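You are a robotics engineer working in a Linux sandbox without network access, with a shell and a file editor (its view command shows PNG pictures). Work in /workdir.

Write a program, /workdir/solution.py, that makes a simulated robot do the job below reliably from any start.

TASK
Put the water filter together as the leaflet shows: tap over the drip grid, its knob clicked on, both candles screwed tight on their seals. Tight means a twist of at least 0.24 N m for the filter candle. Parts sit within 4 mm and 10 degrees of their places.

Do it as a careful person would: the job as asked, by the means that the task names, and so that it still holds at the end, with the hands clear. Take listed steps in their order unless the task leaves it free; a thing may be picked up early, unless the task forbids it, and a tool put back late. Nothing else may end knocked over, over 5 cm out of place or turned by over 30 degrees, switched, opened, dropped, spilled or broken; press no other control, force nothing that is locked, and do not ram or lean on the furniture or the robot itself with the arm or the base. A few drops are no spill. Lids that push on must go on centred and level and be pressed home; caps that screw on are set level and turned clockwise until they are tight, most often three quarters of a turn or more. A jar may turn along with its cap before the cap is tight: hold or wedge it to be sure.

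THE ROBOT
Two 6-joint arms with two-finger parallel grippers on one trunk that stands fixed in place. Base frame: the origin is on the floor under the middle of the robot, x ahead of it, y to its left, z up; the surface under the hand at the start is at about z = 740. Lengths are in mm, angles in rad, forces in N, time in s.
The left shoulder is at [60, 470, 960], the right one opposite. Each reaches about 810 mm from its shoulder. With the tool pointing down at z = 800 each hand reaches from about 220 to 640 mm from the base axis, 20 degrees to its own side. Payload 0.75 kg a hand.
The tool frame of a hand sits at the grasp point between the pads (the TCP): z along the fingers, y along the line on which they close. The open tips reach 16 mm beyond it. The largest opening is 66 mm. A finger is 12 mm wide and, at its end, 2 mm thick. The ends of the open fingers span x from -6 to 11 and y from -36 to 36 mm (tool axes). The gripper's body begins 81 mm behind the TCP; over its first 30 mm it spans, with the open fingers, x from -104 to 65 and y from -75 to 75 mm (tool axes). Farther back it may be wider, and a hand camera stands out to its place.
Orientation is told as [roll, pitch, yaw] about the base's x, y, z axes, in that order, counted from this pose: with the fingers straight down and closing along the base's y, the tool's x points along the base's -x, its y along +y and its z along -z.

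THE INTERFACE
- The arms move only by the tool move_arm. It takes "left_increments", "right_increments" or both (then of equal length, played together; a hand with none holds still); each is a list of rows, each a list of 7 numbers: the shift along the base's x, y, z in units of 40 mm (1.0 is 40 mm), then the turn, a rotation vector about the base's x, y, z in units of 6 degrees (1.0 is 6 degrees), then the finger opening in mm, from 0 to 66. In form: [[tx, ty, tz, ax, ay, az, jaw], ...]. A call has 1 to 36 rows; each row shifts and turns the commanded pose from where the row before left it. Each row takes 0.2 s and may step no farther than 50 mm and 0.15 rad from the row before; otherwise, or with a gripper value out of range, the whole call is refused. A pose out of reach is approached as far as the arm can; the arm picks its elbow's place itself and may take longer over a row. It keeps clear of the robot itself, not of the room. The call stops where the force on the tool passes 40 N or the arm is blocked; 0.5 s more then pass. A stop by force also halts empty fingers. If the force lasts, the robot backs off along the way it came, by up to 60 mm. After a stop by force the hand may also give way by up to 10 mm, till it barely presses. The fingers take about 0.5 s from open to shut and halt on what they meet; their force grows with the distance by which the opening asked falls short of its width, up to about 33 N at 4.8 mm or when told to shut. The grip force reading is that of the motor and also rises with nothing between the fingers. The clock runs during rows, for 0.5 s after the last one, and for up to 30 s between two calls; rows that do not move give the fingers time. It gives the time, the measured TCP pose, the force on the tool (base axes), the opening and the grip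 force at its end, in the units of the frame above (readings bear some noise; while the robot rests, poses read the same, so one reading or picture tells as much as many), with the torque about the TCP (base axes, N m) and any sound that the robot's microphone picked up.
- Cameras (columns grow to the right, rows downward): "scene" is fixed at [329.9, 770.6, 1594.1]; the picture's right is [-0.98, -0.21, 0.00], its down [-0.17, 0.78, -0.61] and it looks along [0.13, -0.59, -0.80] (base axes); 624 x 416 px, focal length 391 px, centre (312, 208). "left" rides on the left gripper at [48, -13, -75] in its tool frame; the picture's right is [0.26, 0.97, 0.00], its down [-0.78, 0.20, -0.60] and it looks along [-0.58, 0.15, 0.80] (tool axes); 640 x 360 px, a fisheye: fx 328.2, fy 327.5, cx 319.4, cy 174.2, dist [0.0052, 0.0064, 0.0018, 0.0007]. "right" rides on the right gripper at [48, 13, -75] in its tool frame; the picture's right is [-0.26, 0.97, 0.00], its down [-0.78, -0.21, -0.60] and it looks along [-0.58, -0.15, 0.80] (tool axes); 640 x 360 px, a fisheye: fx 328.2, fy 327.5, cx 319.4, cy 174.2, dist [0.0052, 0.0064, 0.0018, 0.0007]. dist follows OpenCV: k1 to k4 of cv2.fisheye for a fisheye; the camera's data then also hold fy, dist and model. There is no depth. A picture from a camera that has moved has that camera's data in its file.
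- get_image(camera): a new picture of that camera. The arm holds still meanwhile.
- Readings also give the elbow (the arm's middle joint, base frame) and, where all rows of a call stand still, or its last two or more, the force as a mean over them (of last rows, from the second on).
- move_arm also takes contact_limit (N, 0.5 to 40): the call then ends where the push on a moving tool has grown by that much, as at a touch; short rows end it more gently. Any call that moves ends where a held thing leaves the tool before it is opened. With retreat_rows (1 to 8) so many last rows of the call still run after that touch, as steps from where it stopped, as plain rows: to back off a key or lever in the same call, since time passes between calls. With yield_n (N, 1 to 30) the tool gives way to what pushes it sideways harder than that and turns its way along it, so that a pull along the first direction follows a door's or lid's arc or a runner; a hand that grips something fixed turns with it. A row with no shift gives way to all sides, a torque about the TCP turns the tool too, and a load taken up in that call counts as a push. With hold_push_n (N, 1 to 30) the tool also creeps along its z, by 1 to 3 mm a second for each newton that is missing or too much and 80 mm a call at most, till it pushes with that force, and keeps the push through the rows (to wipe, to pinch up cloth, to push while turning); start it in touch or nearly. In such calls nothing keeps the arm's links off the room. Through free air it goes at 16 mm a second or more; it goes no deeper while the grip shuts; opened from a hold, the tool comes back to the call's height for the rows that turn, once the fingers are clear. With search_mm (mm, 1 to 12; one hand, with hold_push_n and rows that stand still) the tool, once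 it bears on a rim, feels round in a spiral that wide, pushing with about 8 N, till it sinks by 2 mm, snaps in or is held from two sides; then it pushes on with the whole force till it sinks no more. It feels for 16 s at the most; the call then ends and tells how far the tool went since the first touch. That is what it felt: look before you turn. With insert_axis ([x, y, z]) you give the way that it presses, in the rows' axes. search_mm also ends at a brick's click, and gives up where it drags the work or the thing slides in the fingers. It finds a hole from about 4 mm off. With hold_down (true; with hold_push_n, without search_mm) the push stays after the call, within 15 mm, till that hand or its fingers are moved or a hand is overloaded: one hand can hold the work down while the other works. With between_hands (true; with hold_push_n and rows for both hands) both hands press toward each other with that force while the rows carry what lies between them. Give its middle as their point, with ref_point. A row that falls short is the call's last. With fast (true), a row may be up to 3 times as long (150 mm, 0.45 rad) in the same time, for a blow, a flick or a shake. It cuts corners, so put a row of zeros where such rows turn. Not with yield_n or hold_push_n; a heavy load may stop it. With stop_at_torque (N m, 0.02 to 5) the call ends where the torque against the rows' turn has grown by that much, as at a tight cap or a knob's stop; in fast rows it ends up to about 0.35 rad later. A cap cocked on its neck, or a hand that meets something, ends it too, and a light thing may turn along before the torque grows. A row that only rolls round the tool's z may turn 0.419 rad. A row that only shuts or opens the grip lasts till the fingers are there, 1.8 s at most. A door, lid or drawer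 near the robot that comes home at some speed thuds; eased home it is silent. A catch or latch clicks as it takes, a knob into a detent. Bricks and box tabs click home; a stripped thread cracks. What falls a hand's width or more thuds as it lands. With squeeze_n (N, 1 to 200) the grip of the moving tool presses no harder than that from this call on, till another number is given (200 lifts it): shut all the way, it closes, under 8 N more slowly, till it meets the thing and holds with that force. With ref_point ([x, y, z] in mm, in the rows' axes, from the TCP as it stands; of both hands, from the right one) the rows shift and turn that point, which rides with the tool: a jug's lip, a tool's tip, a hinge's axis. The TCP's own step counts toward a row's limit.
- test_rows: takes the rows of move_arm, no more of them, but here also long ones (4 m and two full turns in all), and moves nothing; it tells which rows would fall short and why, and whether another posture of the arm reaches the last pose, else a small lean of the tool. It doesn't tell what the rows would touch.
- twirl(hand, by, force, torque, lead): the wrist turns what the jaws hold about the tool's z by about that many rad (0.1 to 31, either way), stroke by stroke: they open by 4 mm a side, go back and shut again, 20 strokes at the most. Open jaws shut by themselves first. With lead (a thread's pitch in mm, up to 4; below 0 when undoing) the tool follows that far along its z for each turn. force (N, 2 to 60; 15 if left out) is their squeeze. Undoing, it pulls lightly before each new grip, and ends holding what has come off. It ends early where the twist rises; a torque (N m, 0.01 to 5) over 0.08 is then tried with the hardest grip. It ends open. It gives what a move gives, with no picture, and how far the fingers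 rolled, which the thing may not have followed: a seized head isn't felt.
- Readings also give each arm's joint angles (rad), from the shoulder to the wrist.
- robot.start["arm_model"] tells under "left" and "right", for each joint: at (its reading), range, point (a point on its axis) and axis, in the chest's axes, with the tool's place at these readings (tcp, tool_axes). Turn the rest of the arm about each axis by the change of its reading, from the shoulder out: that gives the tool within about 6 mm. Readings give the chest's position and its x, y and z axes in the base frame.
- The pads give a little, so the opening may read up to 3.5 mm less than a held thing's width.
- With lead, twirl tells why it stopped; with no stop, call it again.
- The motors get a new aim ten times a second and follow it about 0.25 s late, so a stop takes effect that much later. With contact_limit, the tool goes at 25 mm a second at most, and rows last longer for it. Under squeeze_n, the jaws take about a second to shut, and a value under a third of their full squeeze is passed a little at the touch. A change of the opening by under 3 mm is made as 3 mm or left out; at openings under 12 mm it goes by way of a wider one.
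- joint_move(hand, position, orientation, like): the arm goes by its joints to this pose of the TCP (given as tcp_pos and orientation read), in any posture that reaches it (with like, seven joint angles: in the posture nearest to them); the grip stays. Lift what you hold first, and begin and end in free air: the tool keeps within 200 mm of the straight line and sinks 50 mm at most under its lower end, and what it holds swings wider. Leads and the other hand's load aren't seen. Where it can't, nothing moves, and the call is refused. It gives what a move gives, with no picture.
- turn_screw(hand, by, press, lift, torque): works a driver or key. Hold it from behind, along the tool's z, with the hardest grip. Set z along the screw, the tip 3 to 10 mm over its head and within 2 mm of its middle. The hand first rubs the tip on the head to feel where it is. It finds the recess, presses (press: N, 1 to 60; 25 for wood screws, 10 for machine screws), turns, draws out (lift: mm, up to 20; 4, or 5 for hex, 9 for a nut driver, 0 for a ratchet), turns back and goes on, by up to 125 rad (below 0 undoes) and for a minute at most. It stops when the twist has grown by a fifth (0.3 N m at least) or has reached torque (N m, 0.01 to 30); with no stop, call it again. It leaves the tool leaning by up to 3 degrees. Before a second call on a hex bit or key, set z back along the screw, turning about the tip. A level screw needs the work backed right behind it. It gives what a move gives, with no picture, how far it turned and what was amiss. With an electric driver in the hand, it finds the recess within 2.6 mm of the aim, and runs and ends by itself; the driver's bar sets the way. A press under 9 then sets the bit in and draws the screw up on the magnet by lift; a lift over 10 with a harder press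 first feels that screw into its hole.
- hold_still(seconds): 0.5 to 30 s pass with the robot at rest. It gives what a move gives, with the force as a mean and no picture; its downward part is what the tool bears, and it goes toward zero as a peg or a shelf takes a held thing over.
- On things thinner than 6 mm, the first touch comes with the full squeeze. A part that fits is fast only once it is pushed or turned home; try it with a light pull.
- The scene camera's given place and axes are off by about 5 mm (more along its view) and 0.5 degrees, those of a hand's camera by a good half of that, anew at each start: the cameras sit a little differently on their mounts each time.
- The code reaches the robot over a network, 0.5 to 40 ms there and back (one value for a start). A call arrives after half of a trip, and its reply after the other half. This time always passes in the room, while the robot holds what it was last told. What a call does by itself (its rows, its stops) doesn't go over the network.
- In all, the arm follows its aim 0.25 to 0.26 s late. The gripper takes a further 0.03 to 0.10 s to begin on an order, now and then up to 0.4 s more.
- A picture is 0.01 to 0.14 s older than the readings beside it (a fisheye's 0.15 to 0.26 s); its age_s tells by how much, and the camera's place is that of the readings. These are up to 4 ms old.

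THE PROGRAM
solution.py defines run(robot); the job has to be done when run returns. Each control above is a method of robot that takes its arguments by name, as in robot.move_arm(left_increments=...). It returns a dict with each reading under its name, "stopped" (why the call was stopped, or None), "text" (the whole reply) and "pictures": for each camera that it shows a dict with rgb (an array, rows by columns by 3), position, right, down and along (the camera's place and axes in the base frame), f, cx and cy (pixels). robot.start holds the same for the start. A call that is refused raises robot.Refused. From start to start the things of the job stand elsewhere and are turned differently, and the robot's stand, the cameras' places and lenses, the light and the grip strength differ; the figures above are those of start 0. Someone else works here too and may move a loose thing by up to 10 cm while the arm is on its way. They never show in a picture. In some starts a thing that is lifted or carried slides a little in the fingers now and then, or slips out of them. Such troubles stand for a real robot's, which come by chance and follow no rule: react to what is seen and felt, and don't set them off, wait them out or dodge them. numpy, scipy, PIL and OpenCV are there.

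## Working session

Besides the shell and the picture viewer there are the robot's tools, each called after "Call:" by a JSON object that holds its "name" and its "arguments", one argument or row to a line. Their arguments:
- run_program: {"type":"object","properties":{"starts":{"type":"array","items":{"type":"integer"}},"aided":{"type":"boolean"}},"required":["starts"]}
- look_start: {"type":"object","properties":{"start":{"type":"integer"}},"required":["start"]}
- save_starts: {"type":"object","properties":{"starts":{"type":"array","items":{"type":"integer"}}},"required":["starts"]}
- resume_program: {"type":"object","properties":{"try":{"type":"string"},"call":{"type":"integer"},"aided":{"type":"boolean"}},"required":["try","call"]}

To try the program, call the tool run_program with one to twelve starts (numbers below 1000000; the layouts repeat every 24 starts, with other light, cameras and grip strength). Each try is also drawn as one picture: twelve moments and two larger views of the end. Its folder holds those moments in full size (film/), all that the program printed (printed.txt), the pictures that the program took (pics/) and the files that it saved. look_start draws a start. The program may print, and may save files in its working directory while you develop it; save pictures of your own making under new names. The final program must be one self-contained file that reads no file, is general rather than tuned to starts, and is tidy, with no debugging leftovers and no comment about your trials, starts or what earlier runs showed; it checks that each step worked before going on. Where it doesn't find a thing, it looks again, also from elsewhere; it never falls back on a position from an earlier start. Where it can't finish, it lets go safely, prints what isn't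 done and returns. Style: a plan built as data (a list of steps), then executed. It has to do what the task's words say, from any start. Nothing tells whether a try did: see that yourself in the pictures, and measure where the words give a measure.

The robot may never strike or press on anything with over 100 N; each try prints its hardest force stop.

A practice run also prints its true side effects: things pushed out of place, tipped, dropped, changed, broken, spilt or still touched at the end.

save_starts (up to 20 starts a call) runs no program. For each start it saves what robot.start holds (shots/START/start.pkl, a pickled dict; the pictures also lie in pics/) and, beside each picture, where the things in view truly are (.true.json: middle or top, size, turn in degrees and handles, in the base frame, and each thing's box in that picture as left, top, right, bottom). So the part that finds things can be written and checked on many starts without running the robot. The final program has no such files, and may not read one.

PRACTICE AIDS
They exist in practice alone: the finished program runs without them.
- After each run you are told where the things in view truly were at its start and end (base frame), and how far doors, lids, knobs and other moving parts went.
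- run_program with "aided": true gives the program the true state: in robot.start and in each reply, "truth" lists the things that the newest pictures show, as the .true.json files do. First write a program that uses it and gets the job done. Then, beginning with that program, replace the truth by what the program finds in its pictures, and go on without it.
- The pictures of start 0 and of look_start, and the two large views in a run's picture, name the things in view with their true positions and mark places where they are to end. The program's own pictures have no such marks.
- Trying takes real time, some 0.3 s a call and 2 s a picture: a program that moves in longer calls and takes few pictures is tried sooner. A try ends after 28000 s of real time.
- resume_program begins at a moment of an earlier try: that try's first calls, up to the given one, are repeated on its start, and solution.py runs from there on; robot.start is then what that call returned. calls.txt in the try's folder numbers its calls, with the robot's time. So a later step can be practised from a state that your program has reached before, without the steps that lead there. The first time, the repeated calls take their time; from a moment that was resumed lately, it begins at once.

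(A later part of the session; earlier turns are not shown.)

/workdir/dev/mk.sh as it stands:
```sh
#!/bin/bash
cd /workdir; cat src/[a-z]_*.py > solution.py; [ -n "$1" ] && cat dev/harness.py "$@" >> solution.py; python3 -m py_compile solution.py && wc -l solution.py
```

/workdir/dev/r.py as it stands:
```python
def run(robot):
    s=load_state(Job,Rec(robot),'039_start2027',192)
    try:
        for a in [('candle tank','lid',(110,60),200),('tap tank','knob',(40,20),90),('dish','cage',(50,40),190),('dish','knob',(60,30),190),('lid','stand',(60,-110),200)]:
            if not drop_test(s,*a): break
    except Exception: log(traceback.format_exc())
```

```bash
cd /workdir; printf 'def run(robot):\n    go(Job(Rec(robot)))\n' > dev/r.py; dev/mk.sh dev/x3.py dev/r.py; cat dev/sum.py | head -30
```

```text
2443 solution.py
# one line for each try: twists, repeats, troubles
import sys,re,glob,collections
for run in sys.argv[1:]:
  for d in sorted(glob.glob(f'/workdir/runs/{run}*')):
    T=open(d+'/dev.txt').read()
    tw=[max([float(m.replace(',',' ').split()[-1]) for m in re.findall(r' T \[(.*?)\]',b.split('STEP')[0])] or [0]) for b in re.split(r'STEP \d+ screw',T)[1:]]
    ins=collections.Counter(re.findall(r'INSERT (.*)',T)); low=collections.Counter(re.findall(r'LOWER ([a-z 12]+?) \[',T))
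    print(d[-12:],'twist',tw,'snap',T.count('heard: snap'),'again',{k:v for k,v in ins.items() if v>1},'relower',{k:v for k,v in low.items() if v>ins[k]},'TW',re.findall(r'TWIST (\w+)',T),'seek',re.findall(r'SEEK (.*)',T),'heard',set(re.findall(r'heard: (\w+)',T))-{'snap'})
```

Call:
{"name": "run_program", "arguments": {
  "starts": [3000,3001,3002,3003,3004,3005,3006,3007,3008,3009,3010,3011],
  "aided": true
}}

```text
start 3000: the program ran to its end; ended at 1333 s after 630 calls; force stops 0; side effects: none; picture: runs/041_start3000/film.png
truly, at the start (base frame, mm): filter stand middle [607.0, 82.0, 776.0], turned -98.0 degrees; drip grid middle [382.0, 85.0, 749.0], turned 97.0 degrees; tap tank middle [663.0, 362.0, 799.0], turned -92.0 degrees; stone cage middle [456.0, 304.0, 774.0], turned 100.0 degrees; middle dish middle [418.0, 458.0, 756.0], turned 85.0 degrees; carbon cartridge middle [586.0, 526.0, 765.0], turned 101.0 degrees; candle tank middle [664.0, -151.0, 788.0], turned -81.0 degrees; filter lid middle [425.0, -275.0, 762.0], turned 86.0 degrees; rubber seal middle [338.0, 12.0, 744.0], turned 75.0 degrees; rubber seal middle [358.0, -71.0, 744.0], turned 77.0 degrees; tap knob middle [365.0, 183.0, 749.0], turned 120.0 degrees; filter candle middle [487.0, -99.0, 776.0], turned 85.0 degrees; filter candle middle [583.0, -337.0, 776.0], turned 81.0 degrees
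truly, at the end (base frame, mm): filter stand middle [347.0, -123.0, 776.0], turned -96.0 degrees; drip grid middle [253.0, -114.0, 755.0], turned 114.0 degrees; tap tank middle [354.0, -124.0, 861.0], turned -95.0 degrees; stone cage middle [379.0, -126.0, 848.0], turned 100.0 degrees; middle dish middle [379.0, -125.0, 928.0], turned -69.0 degrees; carbon cartridge middle [379.0, -126.0, 909.0], turned 100.0 degrees; candle tank middle [378.0, -125.0, 983.0], turned -96.0 degrees; filter lid middle [379.0, -125.0, 1045.0], turned 86.0 degrees; rubber seal middle [374.0, -167.0, 951.0], turned 149.0 degrees; tap knob middle [252.0, -116.0, 859.0], turned 166.0 degrees; filter candle middle [383.0, -84.0, 992.0], turned 61.0 degrees; filter candle middle [374.0, -167.0, 992.0], turned 88.0 degrees
Trouble in 'set the middle dish on the tap tank': the left hand was stopped in row 7 (left hand): the held thing left the tool; the commanded pose is now the measured one
The candle 1 is tight, at a twist of 0.52 N m.
The candle 2 is tight, at a twist of 0.46 N m.

start 3001: the program ran to its end; ended at 1394 s after 648 calls; force stops 0; side effects: none; picture: runs/041_start3001/film.png
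truly, at the start (base frame, mm): filter stand middle [590.0, 81.0, 776.0], turned -102.0 degrees; drip grid middle [378.0, 78.0, 749.0], turned 99.0 degrees; tap tank middle [661.0, 337.0, 799.0], turned -90.0 degrees; stone cage middle [466.0, 295.0, 774.0], turned 76.0 degrees; middle dish middle [425.0, 451.0, 756.0], turned 100.0 degrees; carbon cartridge middle [652.0, 508.0, 765.0], turned 91.0 degrees; candle tank middle [662.0, -147.0, 788.0], turned -92.0 degrees; filter lid middle [411.0, -269.0, 762.0], turned 95.0 degrees; rubber seal middle [348.0, -5.0, 744.0], turned 79.0 degrees; rubber seal middle [405.0, -94.0, 744.0], turned 98.0 degrees; tap knob middle [394.0, 232.0, 749.0], turned 60.0 degrees; filter candle middle [495.0, -107.0, 776.0], turned 76.0 degrees; filter candle middle [628.0, -295.0, 776.0], turned 90.0 degrees
truly, at the end (base frame, mm): filter stand middle [346.0, -126.0, 776.0], turned -103.0 degrees; drip grid middle [254.0, -104.0, 755.0], turned 122.0 degrees; tap tank middle [355.0, -125.0, 861.0], turned -107.0 degrees; stone cage middle [380.0, -133.0, 848.0], turned 85.0 degrees; middle dish middle [379.0, -131.0, 928.0], turned -65.0 degrees; carbon cartridge middle [380.0, -131.0, 909.0], turned 74.0 degrees; candle tank middle [379.0, -131.0, 983.0], turned -105.0 degrees; filter lid middle [380.0, -131.0, 1045.0], turned 90.0 degrees; rubber seal middle [368.0, -171.0, 951.0], turned 113.0 degrees; tap knob middle [257.0, -95.0, 859.0], turned 90.0 degrees; filter candle middle [390.0, -90.0, 992.0], turned 53.0 degrees; filter candle middle [368.0, -171.0, 992.0], turned 113.0 degrees
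Trouble in 'lay the drip grid in the tray': the grid does not go in
Trouble in 'draw the stand within reach of both hands': the cage is not where it was
The candle 1 is tight, at a twist of 0.51 N m.
The candle 2 is tight, at a twist of 0.45 N m.

start 3002: the program ran to its end; ended at 1403 s after 648 calls; force stops 0; side effects: none; picture: runs/041_start3002/film.png
truly, at the start (base frame, mm): filter stand middle [604.0, 88.0, 776.0], turned -102.0 degrees; drip grid middle [388.0, 94.0, 749.0], turned 53.0 degrees; tap tank middle [658.0, 352.0, 799.0], turned -88.0 degrees; stone cage middle [488.0, 316.0, 774.0], turned 90.0 degrees; middle dish middle [406.0, 457.0, 756.0], turned 94.0 degrees; carbon cartridge middle [603.0, 539.0, 765.0], turned 105.0 degrees; candle tank middle [664.0, -158.0, 788.0], turned -90.0 degrees; filter lid middle [450.0, -265.0, 762.0], turned 104.0 degrees; rubber seal middle [376.0, 14.0, 744.0], turned 86.0 degrees; rubber seal middle [345.0, -38.0, 744.0], turned 94.0 degrees; tap knob middle [347.0, 286.0, 749.0], turned 102.0 degrees; filter candle middle [445.0, -101.0, 776.0], turned 86.0 degrees; filter candle middle [626.0, -328.0, 776.0], turned 65.0 degrees
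truly, at the end (base frame, mm): filter stand middle [343.0, -122.0, 776.0], turned -101.0 degrees; drip grid middle [251.0, -103.0, 755.0], turned 69.0 degrees; tap tank middle [350.0, -125.0, 861.0], turned -100.0 degrees; stone cage middle [375.0, -130.0, 848.0], turned 76.0 degrees; middle dish middle [376.0, -131.0, 928.0], turned -57.0 degrees; carbon cartridge middle [375.0, -131.0, 909.0], turned 104.0 degrees; candle tank middle [375.0, -132.0, 983.0], turned -100.0 degrees; filter lid middle [376.0, -133.0, 1045.0], turned 104.0 degrees; rubber seal middle [369.0, -174.0, 951.0], turned 139.0 degrees; tap knob middle [250.0, -107.0, 859.0], turned 151.0 degrees; filter candle middle [368.0, -174.0, 992.0], turned 102.0 degrees; filter candle middle [382.0, -91.0, 992.0], turned 58.0 degrees
The candle 1 is tight, at a twist of 0.44 N m.
The candle 2 is tight, at a twist of 0.45 N m.

start 3003: the program ran to its end; ended at 1250 s after 583 calls; force stops 0; side effects: none; picture: runs/041_start3003/film.png
truly, at the start (base frame, mm): filter stand middle [625.0, 101.0, 776.0], turned -81.0 degrees; drip grid middle [420.0, 142.0, 749.0], turned 120.0 degrees; tap tank middle [661.0, 354.0, 799.0], turned -92.0 degrees; stone cage middle [465.0, 272.0, 774.0], turned 71.0 degrees; middle dish middle [422.0, 448.0, 756.0], turned 97.0 degrees; carbon cartridge middle [578.0, 526.0, 765.0], turned 108.0 degrees; candle tank middle [649.0, -144.0, 788.0], turned -97.0 degrees; filter lid middle [408.0, -251.0, 762.0], turned 97.0 degrees; rubber seal middle [367.0, 20.0, 744.0], turned 82.0 degrees; rubber seal middle [341.0, -102.0, 744.0], turned 121.0 degrees; tap knob middle [363.0, 221.0, 749.0], turned 84.0 degrees; filter candle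 middle [477.0, -88.0, 776.0], turned 100.0 degrees; filter candle middle [625.0, -344.0, 776.0], turned 125.0 degrees
truly, at the end (base frame, mm): filter stand middle [348.0, -131.0, 776.0], turned -81.0 degrees; drip grid middle [255.0, -146.0, 755.0], turned 69.0 degrees; tap tank middle [357.0, -131.0, 861.0], turned -81.0 degrees; stone cage middle [382.0, -128.0, 848.0], turned 72.0 degrees; middle dish middle [382.0, -128.0, 928.0], turned -53.0 degrees; carbon cartridge middle [382.0, -127.0, 909.0], turned 109.0 degrees; candle tank middle [381.0, -128.0, 983.0], turned -82.0 degrees; filter lid middle [381.0, -129.0, 1045.0], turned 97.0 degrees; rubber seal middle [386.0, -169.0, 951.0], turned -168.0 degrees; tap knob middle [256.0, -147.0, 859.0], turned 146.0 degrees; filter candle middle [386.0, -170.0, 992.0], turned 123.0 degrees; filter candle middle [375.0, -86.0, 992.0], turned 129.0 degrees
Trouble in 'lay the drip grid in the tray': the grid is not where it was
The candle 1 is tight, at a twist of 0.49 N m.
The candle 2 is tight, at a twist of 0.57 N m.

start 3004: the program ran to its end; ended at 1246 s after 573 calls; force stops 0; side effects: none; picture: runs/041_start3004/film.png
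truly, at the start (base frame, mm): filter stand middle [572.0, 76.0, 776.0], turned -88.0 degrees; drip grid middle [352.0, 203.0, 749.0], turned 108.0 degrees; tap tank middle [657.0, 322.0, 799.0], turned -90.0 degrees; stone cage middle [470.0, 241.0, 774.0], turned 53.0 degrees; middle dish middle [427.0, 506.0, 756.0], turned 94.0 degrees; carbon cartridge middle [691.0, 468.0, 765.0], turned 100.0 degrees; candle tank middle [667.0, -162.0, 788.0], turned -93.0 degrees; filter lid middle [439.0, -253.0, 762.0], turned 78.0 degrees; rubber seal middle [342.0, 125.0, 744.0], turned 66.0 degrees; rubber seal middle [390.0, -4.0, 744.0], turned 120.0 degrees; tap knob middle [454.0, 346.0, 749.0], turned 121.0 degrees; filter candle middle [434.0, -87.0, 776.0], turned 89.0 degrees; filter candle middle [623.0, -346.0, 776.0], turned 97.0 degrees
truly, at the end (base frame, mm): filter stand middle [345.0, -129.0, 776.0], turned -89.0 degrees; drip grid middle [251.0, -132.0, 755.0], turned 137.0 degrees; tap tank middle [352.0, -131.0, 861.0], turned -87.0 degrees; stone cage middle [378.0, -129.0, 848.0], turned 70.0 degrees; middle dish middle [377.0, -131.0, 928.0], turned -71.0 degrees; carbon cartridge middle [377.0, -131.0, 909.0], turned 85.0 degrees; candle tank middle [377.0, -132.0, 983.0], turned -87.0 degrees; filter lid middle [377.0, -133.0, 1045.0], turned 78.0 degrees; rubber seal middle [379.0, -173.0, 951.0], turned 0.0 degrees; tap knob middle [250.0, -137.0, 859.0], turned 156.0 degrees; filter candle middle [379.0, -174.0, 992.0], turned 98.0 degrees; filter candle middle [374.0, -90.0, 992.0], turned 105.0 degrees
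The candle 1 is tight, at a twist of 0.56 N m.
The candle 2 is tight, at a twist of 0.54 N m.

start 3005: the program ran to its end; ended at 1196 s after 568 calls; force stops 0; side effects: none; picture: runs/041_start3005/film.png
truly, at the start (base frame, mm): filter stand middle [600.0, 89.0, 776.0], turned -83.0 degrees; drip grid middle [385.0, 89.0, 749.0], turned 81.0 degrees; tap tank middle [672.0, 323.0, 799.0], turned -90.0 degrees; stone cage middle [447.0, 312.0, 774.0], turned 87.0 degrees; middle dish middle [418.0, 501.0, 756.0], turned 92.0 degrees; carbon cartridge middle [692.0, 485.0, 765.0], turned 59.0 degrees; candle tank middle [672.0, -168.0, 788.0], turned -89.0 degrees; filter lid middle [436.0, -259.0, 762.0], turned 90.0 degrees; rubber seal middle [414.0, 1.0, 744.0], turned 86.0 degrees; rubber seal middle [343.0, -48.0, 744.0], turned 92.0 degrees; tap knob middle [364.0, 311.0, 749.0], turned 118.0 degrees; filter candle middle [445.0, -93.0, 776.0], turned 61.0 degrees; filter candle middle [582.0, -340.0, 776.0], turned 80.0 degrees
truly, at the end (base frame, mm): filter stand middle [339.0, -132.0, 776.0], turned -82.0 degrees; drip grid middle [246.0, -146.0, 755.0], turned 107.0 degrees; tap tank middle [346.0, -132.0, 861.0], turned -82.0 degrees; stone cage middle [372.0, -129.0, 848.0], turned 88.0 degrees; middle dish middle [371.0, -128.0, 928.0], turned -71.0 degrees; carbon cartridge middle [371.0, -128.0, 909.0], turned 44.0 degrees; candle tank middle [370.0, -129.0, 983.0], turned -82.0 degrees; filter lid middle [369.0, -129.0, 1045.0], turned 90.0 degrees; tap knob middle [246.0, -147.0, 859.0], turned 163.0 degrees; filter candle middle [376.0, -170.0, 992.0], turned 80.0 degrees; filter candle middle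 [364.0, -87.0, 992.0], turned 70.0 degrees
The candle 1 is tight, at a twist of 0.49 N m.
The candle 2 is tight, at a twist of 0.47 N m.

start 3006: the program ran to its end; ended at 1349 s after 633 calls; force stops 1, the hardest at 40 N; side effects: none; picture: runs/041_start3006/film.png
truly, at the start (base frame, mm): filter stand middle [594.0, 121.0, 776.0], turned -86.0 degrees; drip grid middle [350.0, 179.0, 749.0], turned 86.0 degrees; tap tank middle [657.0, 340.0, 799.0], turned -87.0 degrees; stone cage middle [479.0, 344.0, 774.0], turned 88.0 degrees; middle dish middle [403.0, 494.0, 756.0], turned 93.0 degrees; carbon cartridge middle [731.0, 506.0, 765.0], turned 71.0 degrees; candle tank middle [671.0, -130.0, 788.0], turned -87.0 degrees; filter lid middle [403.0, -276.0, 762.0], turned 87.0 degrees; rubber seal middle [408.0, 36.0, 744.0], turned 55.0 degrees; rubber seal middle [382.0, -84.0, 744.0], turned 95.0 degrees; tap knob middle [415.0, 330.0, 749.0], turned 121.0 degrees; filter candle middle [481.0, -55.0, 776.0], turned 96.0 degrees; filter candle middle [612.0, -297.0, 776.0], turned 126.0 degrees
truly, at the end (base frame, mm): filter stand middle [346.0, -134.0, 776.0], turned -89.0 degrees; drip grid middle [251.0, -136.0, 755.0], turned 109.0 degrees; tap tank middle [355.0, -134.0, 861.0], turned -89.0 degrees; stone cage middle [380.0, -134.0, 848.0], turned 58.0 degrees; middle dish middle [381.0, -134.0, 928.0], turned -102.0 degrees; carbon cartridge middle [381.0, -135.0, 909.0], turned 41.0 degrees; candle tank middle [381.0, -135.0, 983.0], turned -90.0 degrees; filter lid middle [382.0, -136.0, 1045.0], turned 86.0 degrees; rubber seal middle [381.0, -177.0, 951.0], turned -84.0 degrees; tap knob middle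 [253.0, -136.0, 859.0], turned 162.0 degrees; filter candle middle [381.0, -177.0, 992.0], turned 103.0 degrees; filter candle middle [381.0, -93.0, 992.0], turned 115.0 degrees
The candle 1 is tight, at a twist of 0.55 N m.
The candle 2 is tight, at a twist of 0.44 N m.

start 3007: the program ran to its end; ended at 1336 s after 586 calls; force stops 0; side effects: none; picture: runs/041_start3007/film.png
truly, at the start (base frame, mm): filter stand middle [585.0, 80.0, 776.0], turned -92.0 degrees; drip grid middle [375.0, 216.0, 749.0], turned 83.0 degrees; tap tank middle [654.0, 339.0, 799.0], turned -91.0 degrees; stone cage middle [487.0, 239.0, 774.0], turned 96.0 degrees; middle dish middle [418.0, 444.0, 756.0], turned 89.0 degrees; carbon cartridge middle [645.0, 489.0, 765.0], turned 89.0 degrees; candle tank middle [669.0, -167.0, 788.0], turned -88.0 degrees; filter lid middle [435.0, -291.0, 762.0], turned 105.0 degrees; rubber seal middle [372.0, 53.0, 744.0], turned 79.0 degrees; rubber seal middle [369.0, -66.0, 744.0], turned 73.0 degrees; tap knob middle [349.0, 302.0, 749.0], turned 83.0 degrees; filter candle middle [484.0, -74.0, 776.0], turned 96.0 degrees; filter candle middle [642.0, -311.0, 776.0], turned 91.0 degrees
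truly, at the end (base frame, mm): filter stand middle [346.0, -131.0, 776.0], turned -93.0 degrees; drip grid middle [252.0, -126.0, 755.0], turned 78.0 degrees; tap tank middle [355.0, -132.0, 861.0], turned -92.0 degrees; stone cage middle [381.0, -134.0, 848.0], turned 84.0 degrees; middle dish middle [381.0, -134.0, 928.0], turned -62.0 degrees; carbon cartridge middle [381.0, -134.0, 909.0], turned 67.0 degrees; candle tank middle [381.0, -135.0, 983.0], turned -93.0 degrees; filter lid middle [437.0, -357.0, 762.0], turned 105.0 degrees; rubber seal middle [322.0, 82.0, 744.0], turned 78.0 degrees; rubber seal middle [408.0, -431.0, 758.0], turned 64.0 degrees; tap knob middle [253.0, -128.0, 859.0], turned 146.0 degrees; filter candle middle [556.0, -256.0, 776.0], turned 96.0 degrees; filter candle middle [642.0, -311.0, 776.0], turned 91.0 degrees
Trouble in 'draw the stand within reach of both hands': the right hand was stopped in row 26 (right hand): the held thing left the tool; the commanded pose is now the measured one
Trouble in 'put a seal on the first stud': the seal 1 is not where it was
Trouble in 'put a seal on the first stud': the seal 1 is not where it was
Trouble in 'put a seal on the first stud': the seal 1 is not where it was
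Trouble in 'put a seal on the first stud': the seal 1 is not where it was
Trouble in 'put a seal on the first stud': the seal 1 is not where it was
Trouble in 'put a seal on the first stud': the seal 1 is not where it was
Trouble in 'put a seal on the first stud': the seal 1 is not where it was
Trouble in 'put a seal on the first stud': the seal 1 is not where it was
Not done from put a seal on the first stud

start 3008: the program ran to its end; ended at 1208 s after 565 calls; force stops 0; side effects: none; picture: runs/041_start3008/film.png
truly, at the start (base frame, mm): filter stand middle [567.0, 77.0, 776.0], turned -79.0 degrees; drip grid middle [365.0, 104.0, 749.0], turned 63.0 degrees; tap tank middle [664.0, 365.0, 799.0], turned -88.0 degrees; stone cage middle [457.0, 294.0, 774.0], turned 94.0 degrees; middle dish middle [434.0, 454.0, 756.0], turned 85.0 degrees; carbon cartridge middle [725.0, 524.0, 765.0], turned 81.0 degrees; candle tank middle [682.0, -160.0, 788.0], turned -89.0 degrees; filter lid middle [438.0, -295.0, 762.0], turned 94.0 degrees; rubber seal middle [345.0, 25.0, 744.0], turned 82.0 degrees; rubber seal middle [337.0, -75.0, 744.0], turned 99.0 degrees; tap knob middle [363.0, 182.0, 749.0], turned 85.0 degrees; filter candle middle [465.0, -113.0, 776.0], turned 84.0 degrees; filter candle middle [603.0, -337.0, 776.0], turned 109.0 degrees
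truly, at the end (base frame, mm): filter stand middle [335.0, -135.0, 776.0], turned -79.0 degrees; drip grid middle [242.0, -153.0, 755.0], turned 90.0 degrees; tap tank middle [343.0, -132.0, 861.0], turned -80.0 degrees; stone cage middle [369.0, -127.0, 848.0], turned 93.0 degrees; middle dish middle [368.0, -126.0, 928.0], turned -65.0 degrees; carbon cartridge middle [368.0, -125.0, 909.0], turned -10.0 degrees; candle tank middle [367.0, -126.0, 983.0], turned -80.0 degrees; filter lid middle [368.0, -126.0, 1045.0], turned 93.0 degrees; rubber seal middle [374.0, -167.0, 951.0], turned 173.0 degrees; tap knob middle [242.0, -149.0, 859.0], turned 123.0 degrees; filter candle middle [374.0, -167.0, 992.0], turned 107.0 degrees; filter candle middle [359.0, -85.0, 992.0], turned 115.0 degrees
Trouble in 'draw the stand within reach of both hands': the cage is not where it was
The candle 1 is tight, at a twist of 0.47 N m.
The candle 2 is tight, at a twist of 0.44 N m.

start 3009: the program ran to its end; ended at 1192 s after 549 calls; force stops 0; side effects: none; picture: runs/041_start3009/film.png
truly, at the start (base frame, mm): filter stand middle [591.0, 91.0, 776.0], turned -80.0 degrees; drip grid middle [389.0, 165.0, 749.0], turned 110.0 degrees; tap tank middle [665.0, 315.0, 799.0], turned -91.0 degrees; stone cage middle [469.0, 282.0, 774.0], turned 73.0 degrees; middle dish middle [416.0, 447.0, 756.0], turned 92.0 degrees; carbon cartridge middle [600.0, 522.0, 765.0], turned 93.0 degrees; candle tank middle [678.0, -144.0, 788.0], turned -98.0 degrees; filter lid middle [441.0, -245.0, 762.0], turned 78.0 degrees; rubber seal middle [336.0, 42.0, 744.0], turned 64.0 degrees; rubber seal middle [370.0, -42.0, 744.0], turned 88.0 degrees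; tap knob middle [337.0, 245.0, 749.0], turned 100.0 degrees; filter candle middle [460.0, -87.0, 776.0], turned 102.0 degrees; filter candle middle [602.0, -328.0, 776.0], turned 72.0 degrees
truly, at the end (base frame, mm): filter stand middle [345.0, -134.0, 776.0], turned -79.0 degrees; drip grid middle [252.0, -154.0, 755.0], turned 107.0 degrees; tap tank middle [352.0, -134.0, 861.0], turned -78.0 degrees; stone cage middle [378.0, -129.0, 848.0], turned 44.0 degrees; middle dish middle [377.0, -130.0, 928.0], turned -57.0 degrees; carbon cartridge middle [378.0, -130.0, 909.0], turned 95.0 degrees; candle tank middle [376.0, -131.0, 983.0], turned -79.0 degrees; filter lid middle [376.0, -132.0, 1045.0], turned 78.0 degrees; rubber seal middle [385.0, -173.0, 951.0], turned 30.0 degrees; tap knob middle [253.0, -156.0, 859.0], turned 161.0 degrees; filter candle middle [385.0, -172.0, 992.0], turned 140.0 degrees; filter candle middle [368.0, -89.0, 992.0], turned 62.0 degrees
The candle 1 is tight, at a twist of 0.44 N m.
The candle 2 is tight, at a twist of 0.47 N m.

start 3010: the program ran to its end; ended at 1300 s after 614 calls; force stops 0; side effects: none; picture: runs/041_start3010/film.png
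truly, at the start (base frame, mm): filter stand middle [587.0, 89.0, 776.0], turned -99.0 degrees; drip grid middle [379.0, 74.0, 749.0], turned 79.0 degrees; tap tank middle [668.0, 317.0, 799.0], turned -89.0 degrees; stone cage middle [467.0, 289.0, 774.0], turned 77.0 degrees; middle dish middle [429.0, 507.0, 756.0], turned 102.0 degrees; carbon cartridge middle [615.0, 515.0, 765.0], turned 97.0 degrees; candle tank middle [661.0, -147.0, 788.0], turned -101.0 degrees; filter lid middle [406.0, -227.0, 762.0], turned 92.0 degrees; rubber seal middle [348.0, -7.0, 744.0], turned 100.0 degrees; rubber seal middle [410.0, -20.0, 744.0], turned 99.0 degrees; tap knob middle [385.0, 216.0, 749.0], turned 99.0 degrees; filter candle middle [479.0, -90.0, 776.0], turned 93.0 degrees; filter candle middle [604.0, -310.0, 776.0], turned 57.0 degrees
truly, at the end (base frame, mm): filter stand middle [349.0, -124.0, 776.0], turned -97.0 degrees; drip grid middle [255.0, -111.0, 755.0], turned 94.0 degrees; tap tank middle [357.0, -125.0, 861.0], turned -99.0 degrees; stone cage middle [383.0, -130.0, 848.0], turned 78.0 degrees; middle dish middle [383.0, -130.0, 928.0], turned -64.0 degrees; carbon cartridge middle [382.0, -131.0, 909.0], turned 98.0 degrees; candle tank middle [382.0, -131.0, 983.0], turned -95.0 degrees; filter lid middle [383.0, -132.0, 1045.0], turned 91.0 degrees; rubber seal middle [378.0, -173.0, 951.0], turned 165.0 degrees; tap knob middle [256.0, -108.0, 859.0], turned 130.0 degrees; filter candle middle [385.0, -89.0, 992.0], turned 78.0 degrees; filter candle middle [378.0, -173.0, 992.0], turned 66.0 degrees
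Trouble in 'draw the stand within reach of both hands': the candle 1 is not where it was
Trouble in 'hang the cartridge in the dish': the left hand was stopped in row 6 (left hand): the held thing left the tool; the commanded pose is now the measured one
The candle 1 is tight, at a twist of 0.55 N m.
The candle 2 is tight, at a twist of 0.44 N m.

start 3011: the program ran to its end; ended at 1186 s after 567 calls; force stops 0; side effects: none; picture: runs/041_start3011/film.png
truly, at the start (base frame, mm): filter stand middle [564.0, 60.0, 776.0], turned -87.0 degrees; drip grid middle [370.0, 124.0, 749.0], turned 112.0 degrees; tap tank middle [668.0, 315.0, 799.0], turned -92.0 degrees; stone cage middle [475.0, 273.0, 774.0], turned 71.0 degrees; middle dish middle [421.0, 480.0, 756.0], turned 106.0 degrees; carbon cartridge middle [700.0, 521.0, 765.0], turned 111.0 degrees; candle tank middle [679.0, -154.0, 788.0], turned -94.0 degrees; filter lid middle [422.0, -261.0, 762.0], turned 91.0 degrees; rubber seal middle [352.0, 8.0, 744.0], turned 69.0 degrees; rubber seal middle [375.0, -100.0, 744.0], turned 62.0 degrees; tap knob middle [384.0, 239.0, 749.0], turned 109.0 degrees; filter candle middle [450.0, -107.0, 776.0], turned 77.0 degrees; filter candle middle [574.0, -324.0, 776.0], turned 85.0 degrees
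truly, at the end (base frame, mm): filter stand middle [342.0, -131.0, 776.0], turned -88.0 degrees; drip grid middle [248.0, -135.0, 755.0], turned 126.0 degrees; tap tank middle [349.0, -131.0, 861.0], turned -89.0 degrees; stone cage middle [375.0, -131.0, 848.0], turned 71.0 degrees; middle dish middle [375.0, -132.0, 928.0], turned -44.0 degrees; carbon cartridge middle [374.0, -132.0, 909.0], turned 81.0 degrees; candle tank middle [374.0, -133.0, 983.0], turned -90.0 degrees; filter lid middle [374.0, -135.0, 1045.0], turned 90.0 degrees; tap knob middle [247.0, -132.0, 859.0], turned 154.0 degrees; filter candle middle [374.0, -175.0, 992.0], turned 85.0 degrees; filter candle middle [374.0, -91.0, 992.0], turned 90.0 degrees
The candle 1 is tight, at a twist of 0.53 N m.
The candle 2 is tight, at a twist of 0.49 N m.
```

```bash
cd /workdir; ls; ls dev; wc -l src/*.py; ls runs | tail -30
```

```text
__pycache__
dev
pics
runs
shots
solution.py
src
start0
arm.py
as1.py
as2.py
as3.py
as4.py
ba.pkl
ba.py
base.py
calib.py
cams.pkl
cams2.pkl
cl.py
col.py
common.py
ctl.py
ctl2.py
ctl3.py
dbt.py
drop.py
e1.py
e2.py
e3.py
e4.py
e5.py
errdata.pkl
errm.py
errm2.py
errm3.py
errm4.py
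errm5.py
fake.py
fing.py
fitall.py
g0.png
g1.png
g2.png
harness.py
kin.py
lm.py
lm2.py
look.py
ly.py
ly2.py
m.png
m2.png
mem.py
mk.sh
mounts.pkl
mv.py
o1.txt
o2.txt
off.py
ov.py
r.py
rect.py
show.sh
solution_036.py
src_bak7
src_bak8
src_old
st.py
sum.py
t.py
t2.py
t3.py
t4.py
t5.py
t6.py
t7.py
t8.py
tab.py
top.py
util.py
x1.py
x2.py
x3.py
y2.py
y3.py
y4.py
yaw.py
yw.py
zoom.py
    87 src/a_geom.py
   110 src/b_shapes.py
   269 src/c_vision.py
   165 src/d_arm.py
   297 src/e_world.py
   196 src/f_find.py
   255 src/g_plan.py
   184 src/g_room.py
   236 src/h_moves.py
   234 src/i_skills.py
   294 src/j_job.py
  2327 total
036_start1009
036_start1010
036_start1011
037_start2020
037_start2021
037_start2022
037_start2023
037_start2024
037_start2025
037_start2026
037_start2027
037_start2028
037_start2029
037_start2030
037_start2031
038_start2027
039_start2027
040_start2027
041_start3000
041_start3001
041_start3002
041_start3003
041_start3004
041_start3005
041_start3006
041_start3007
041_start3008
041_start3009
041_start3010
041_start3011
```

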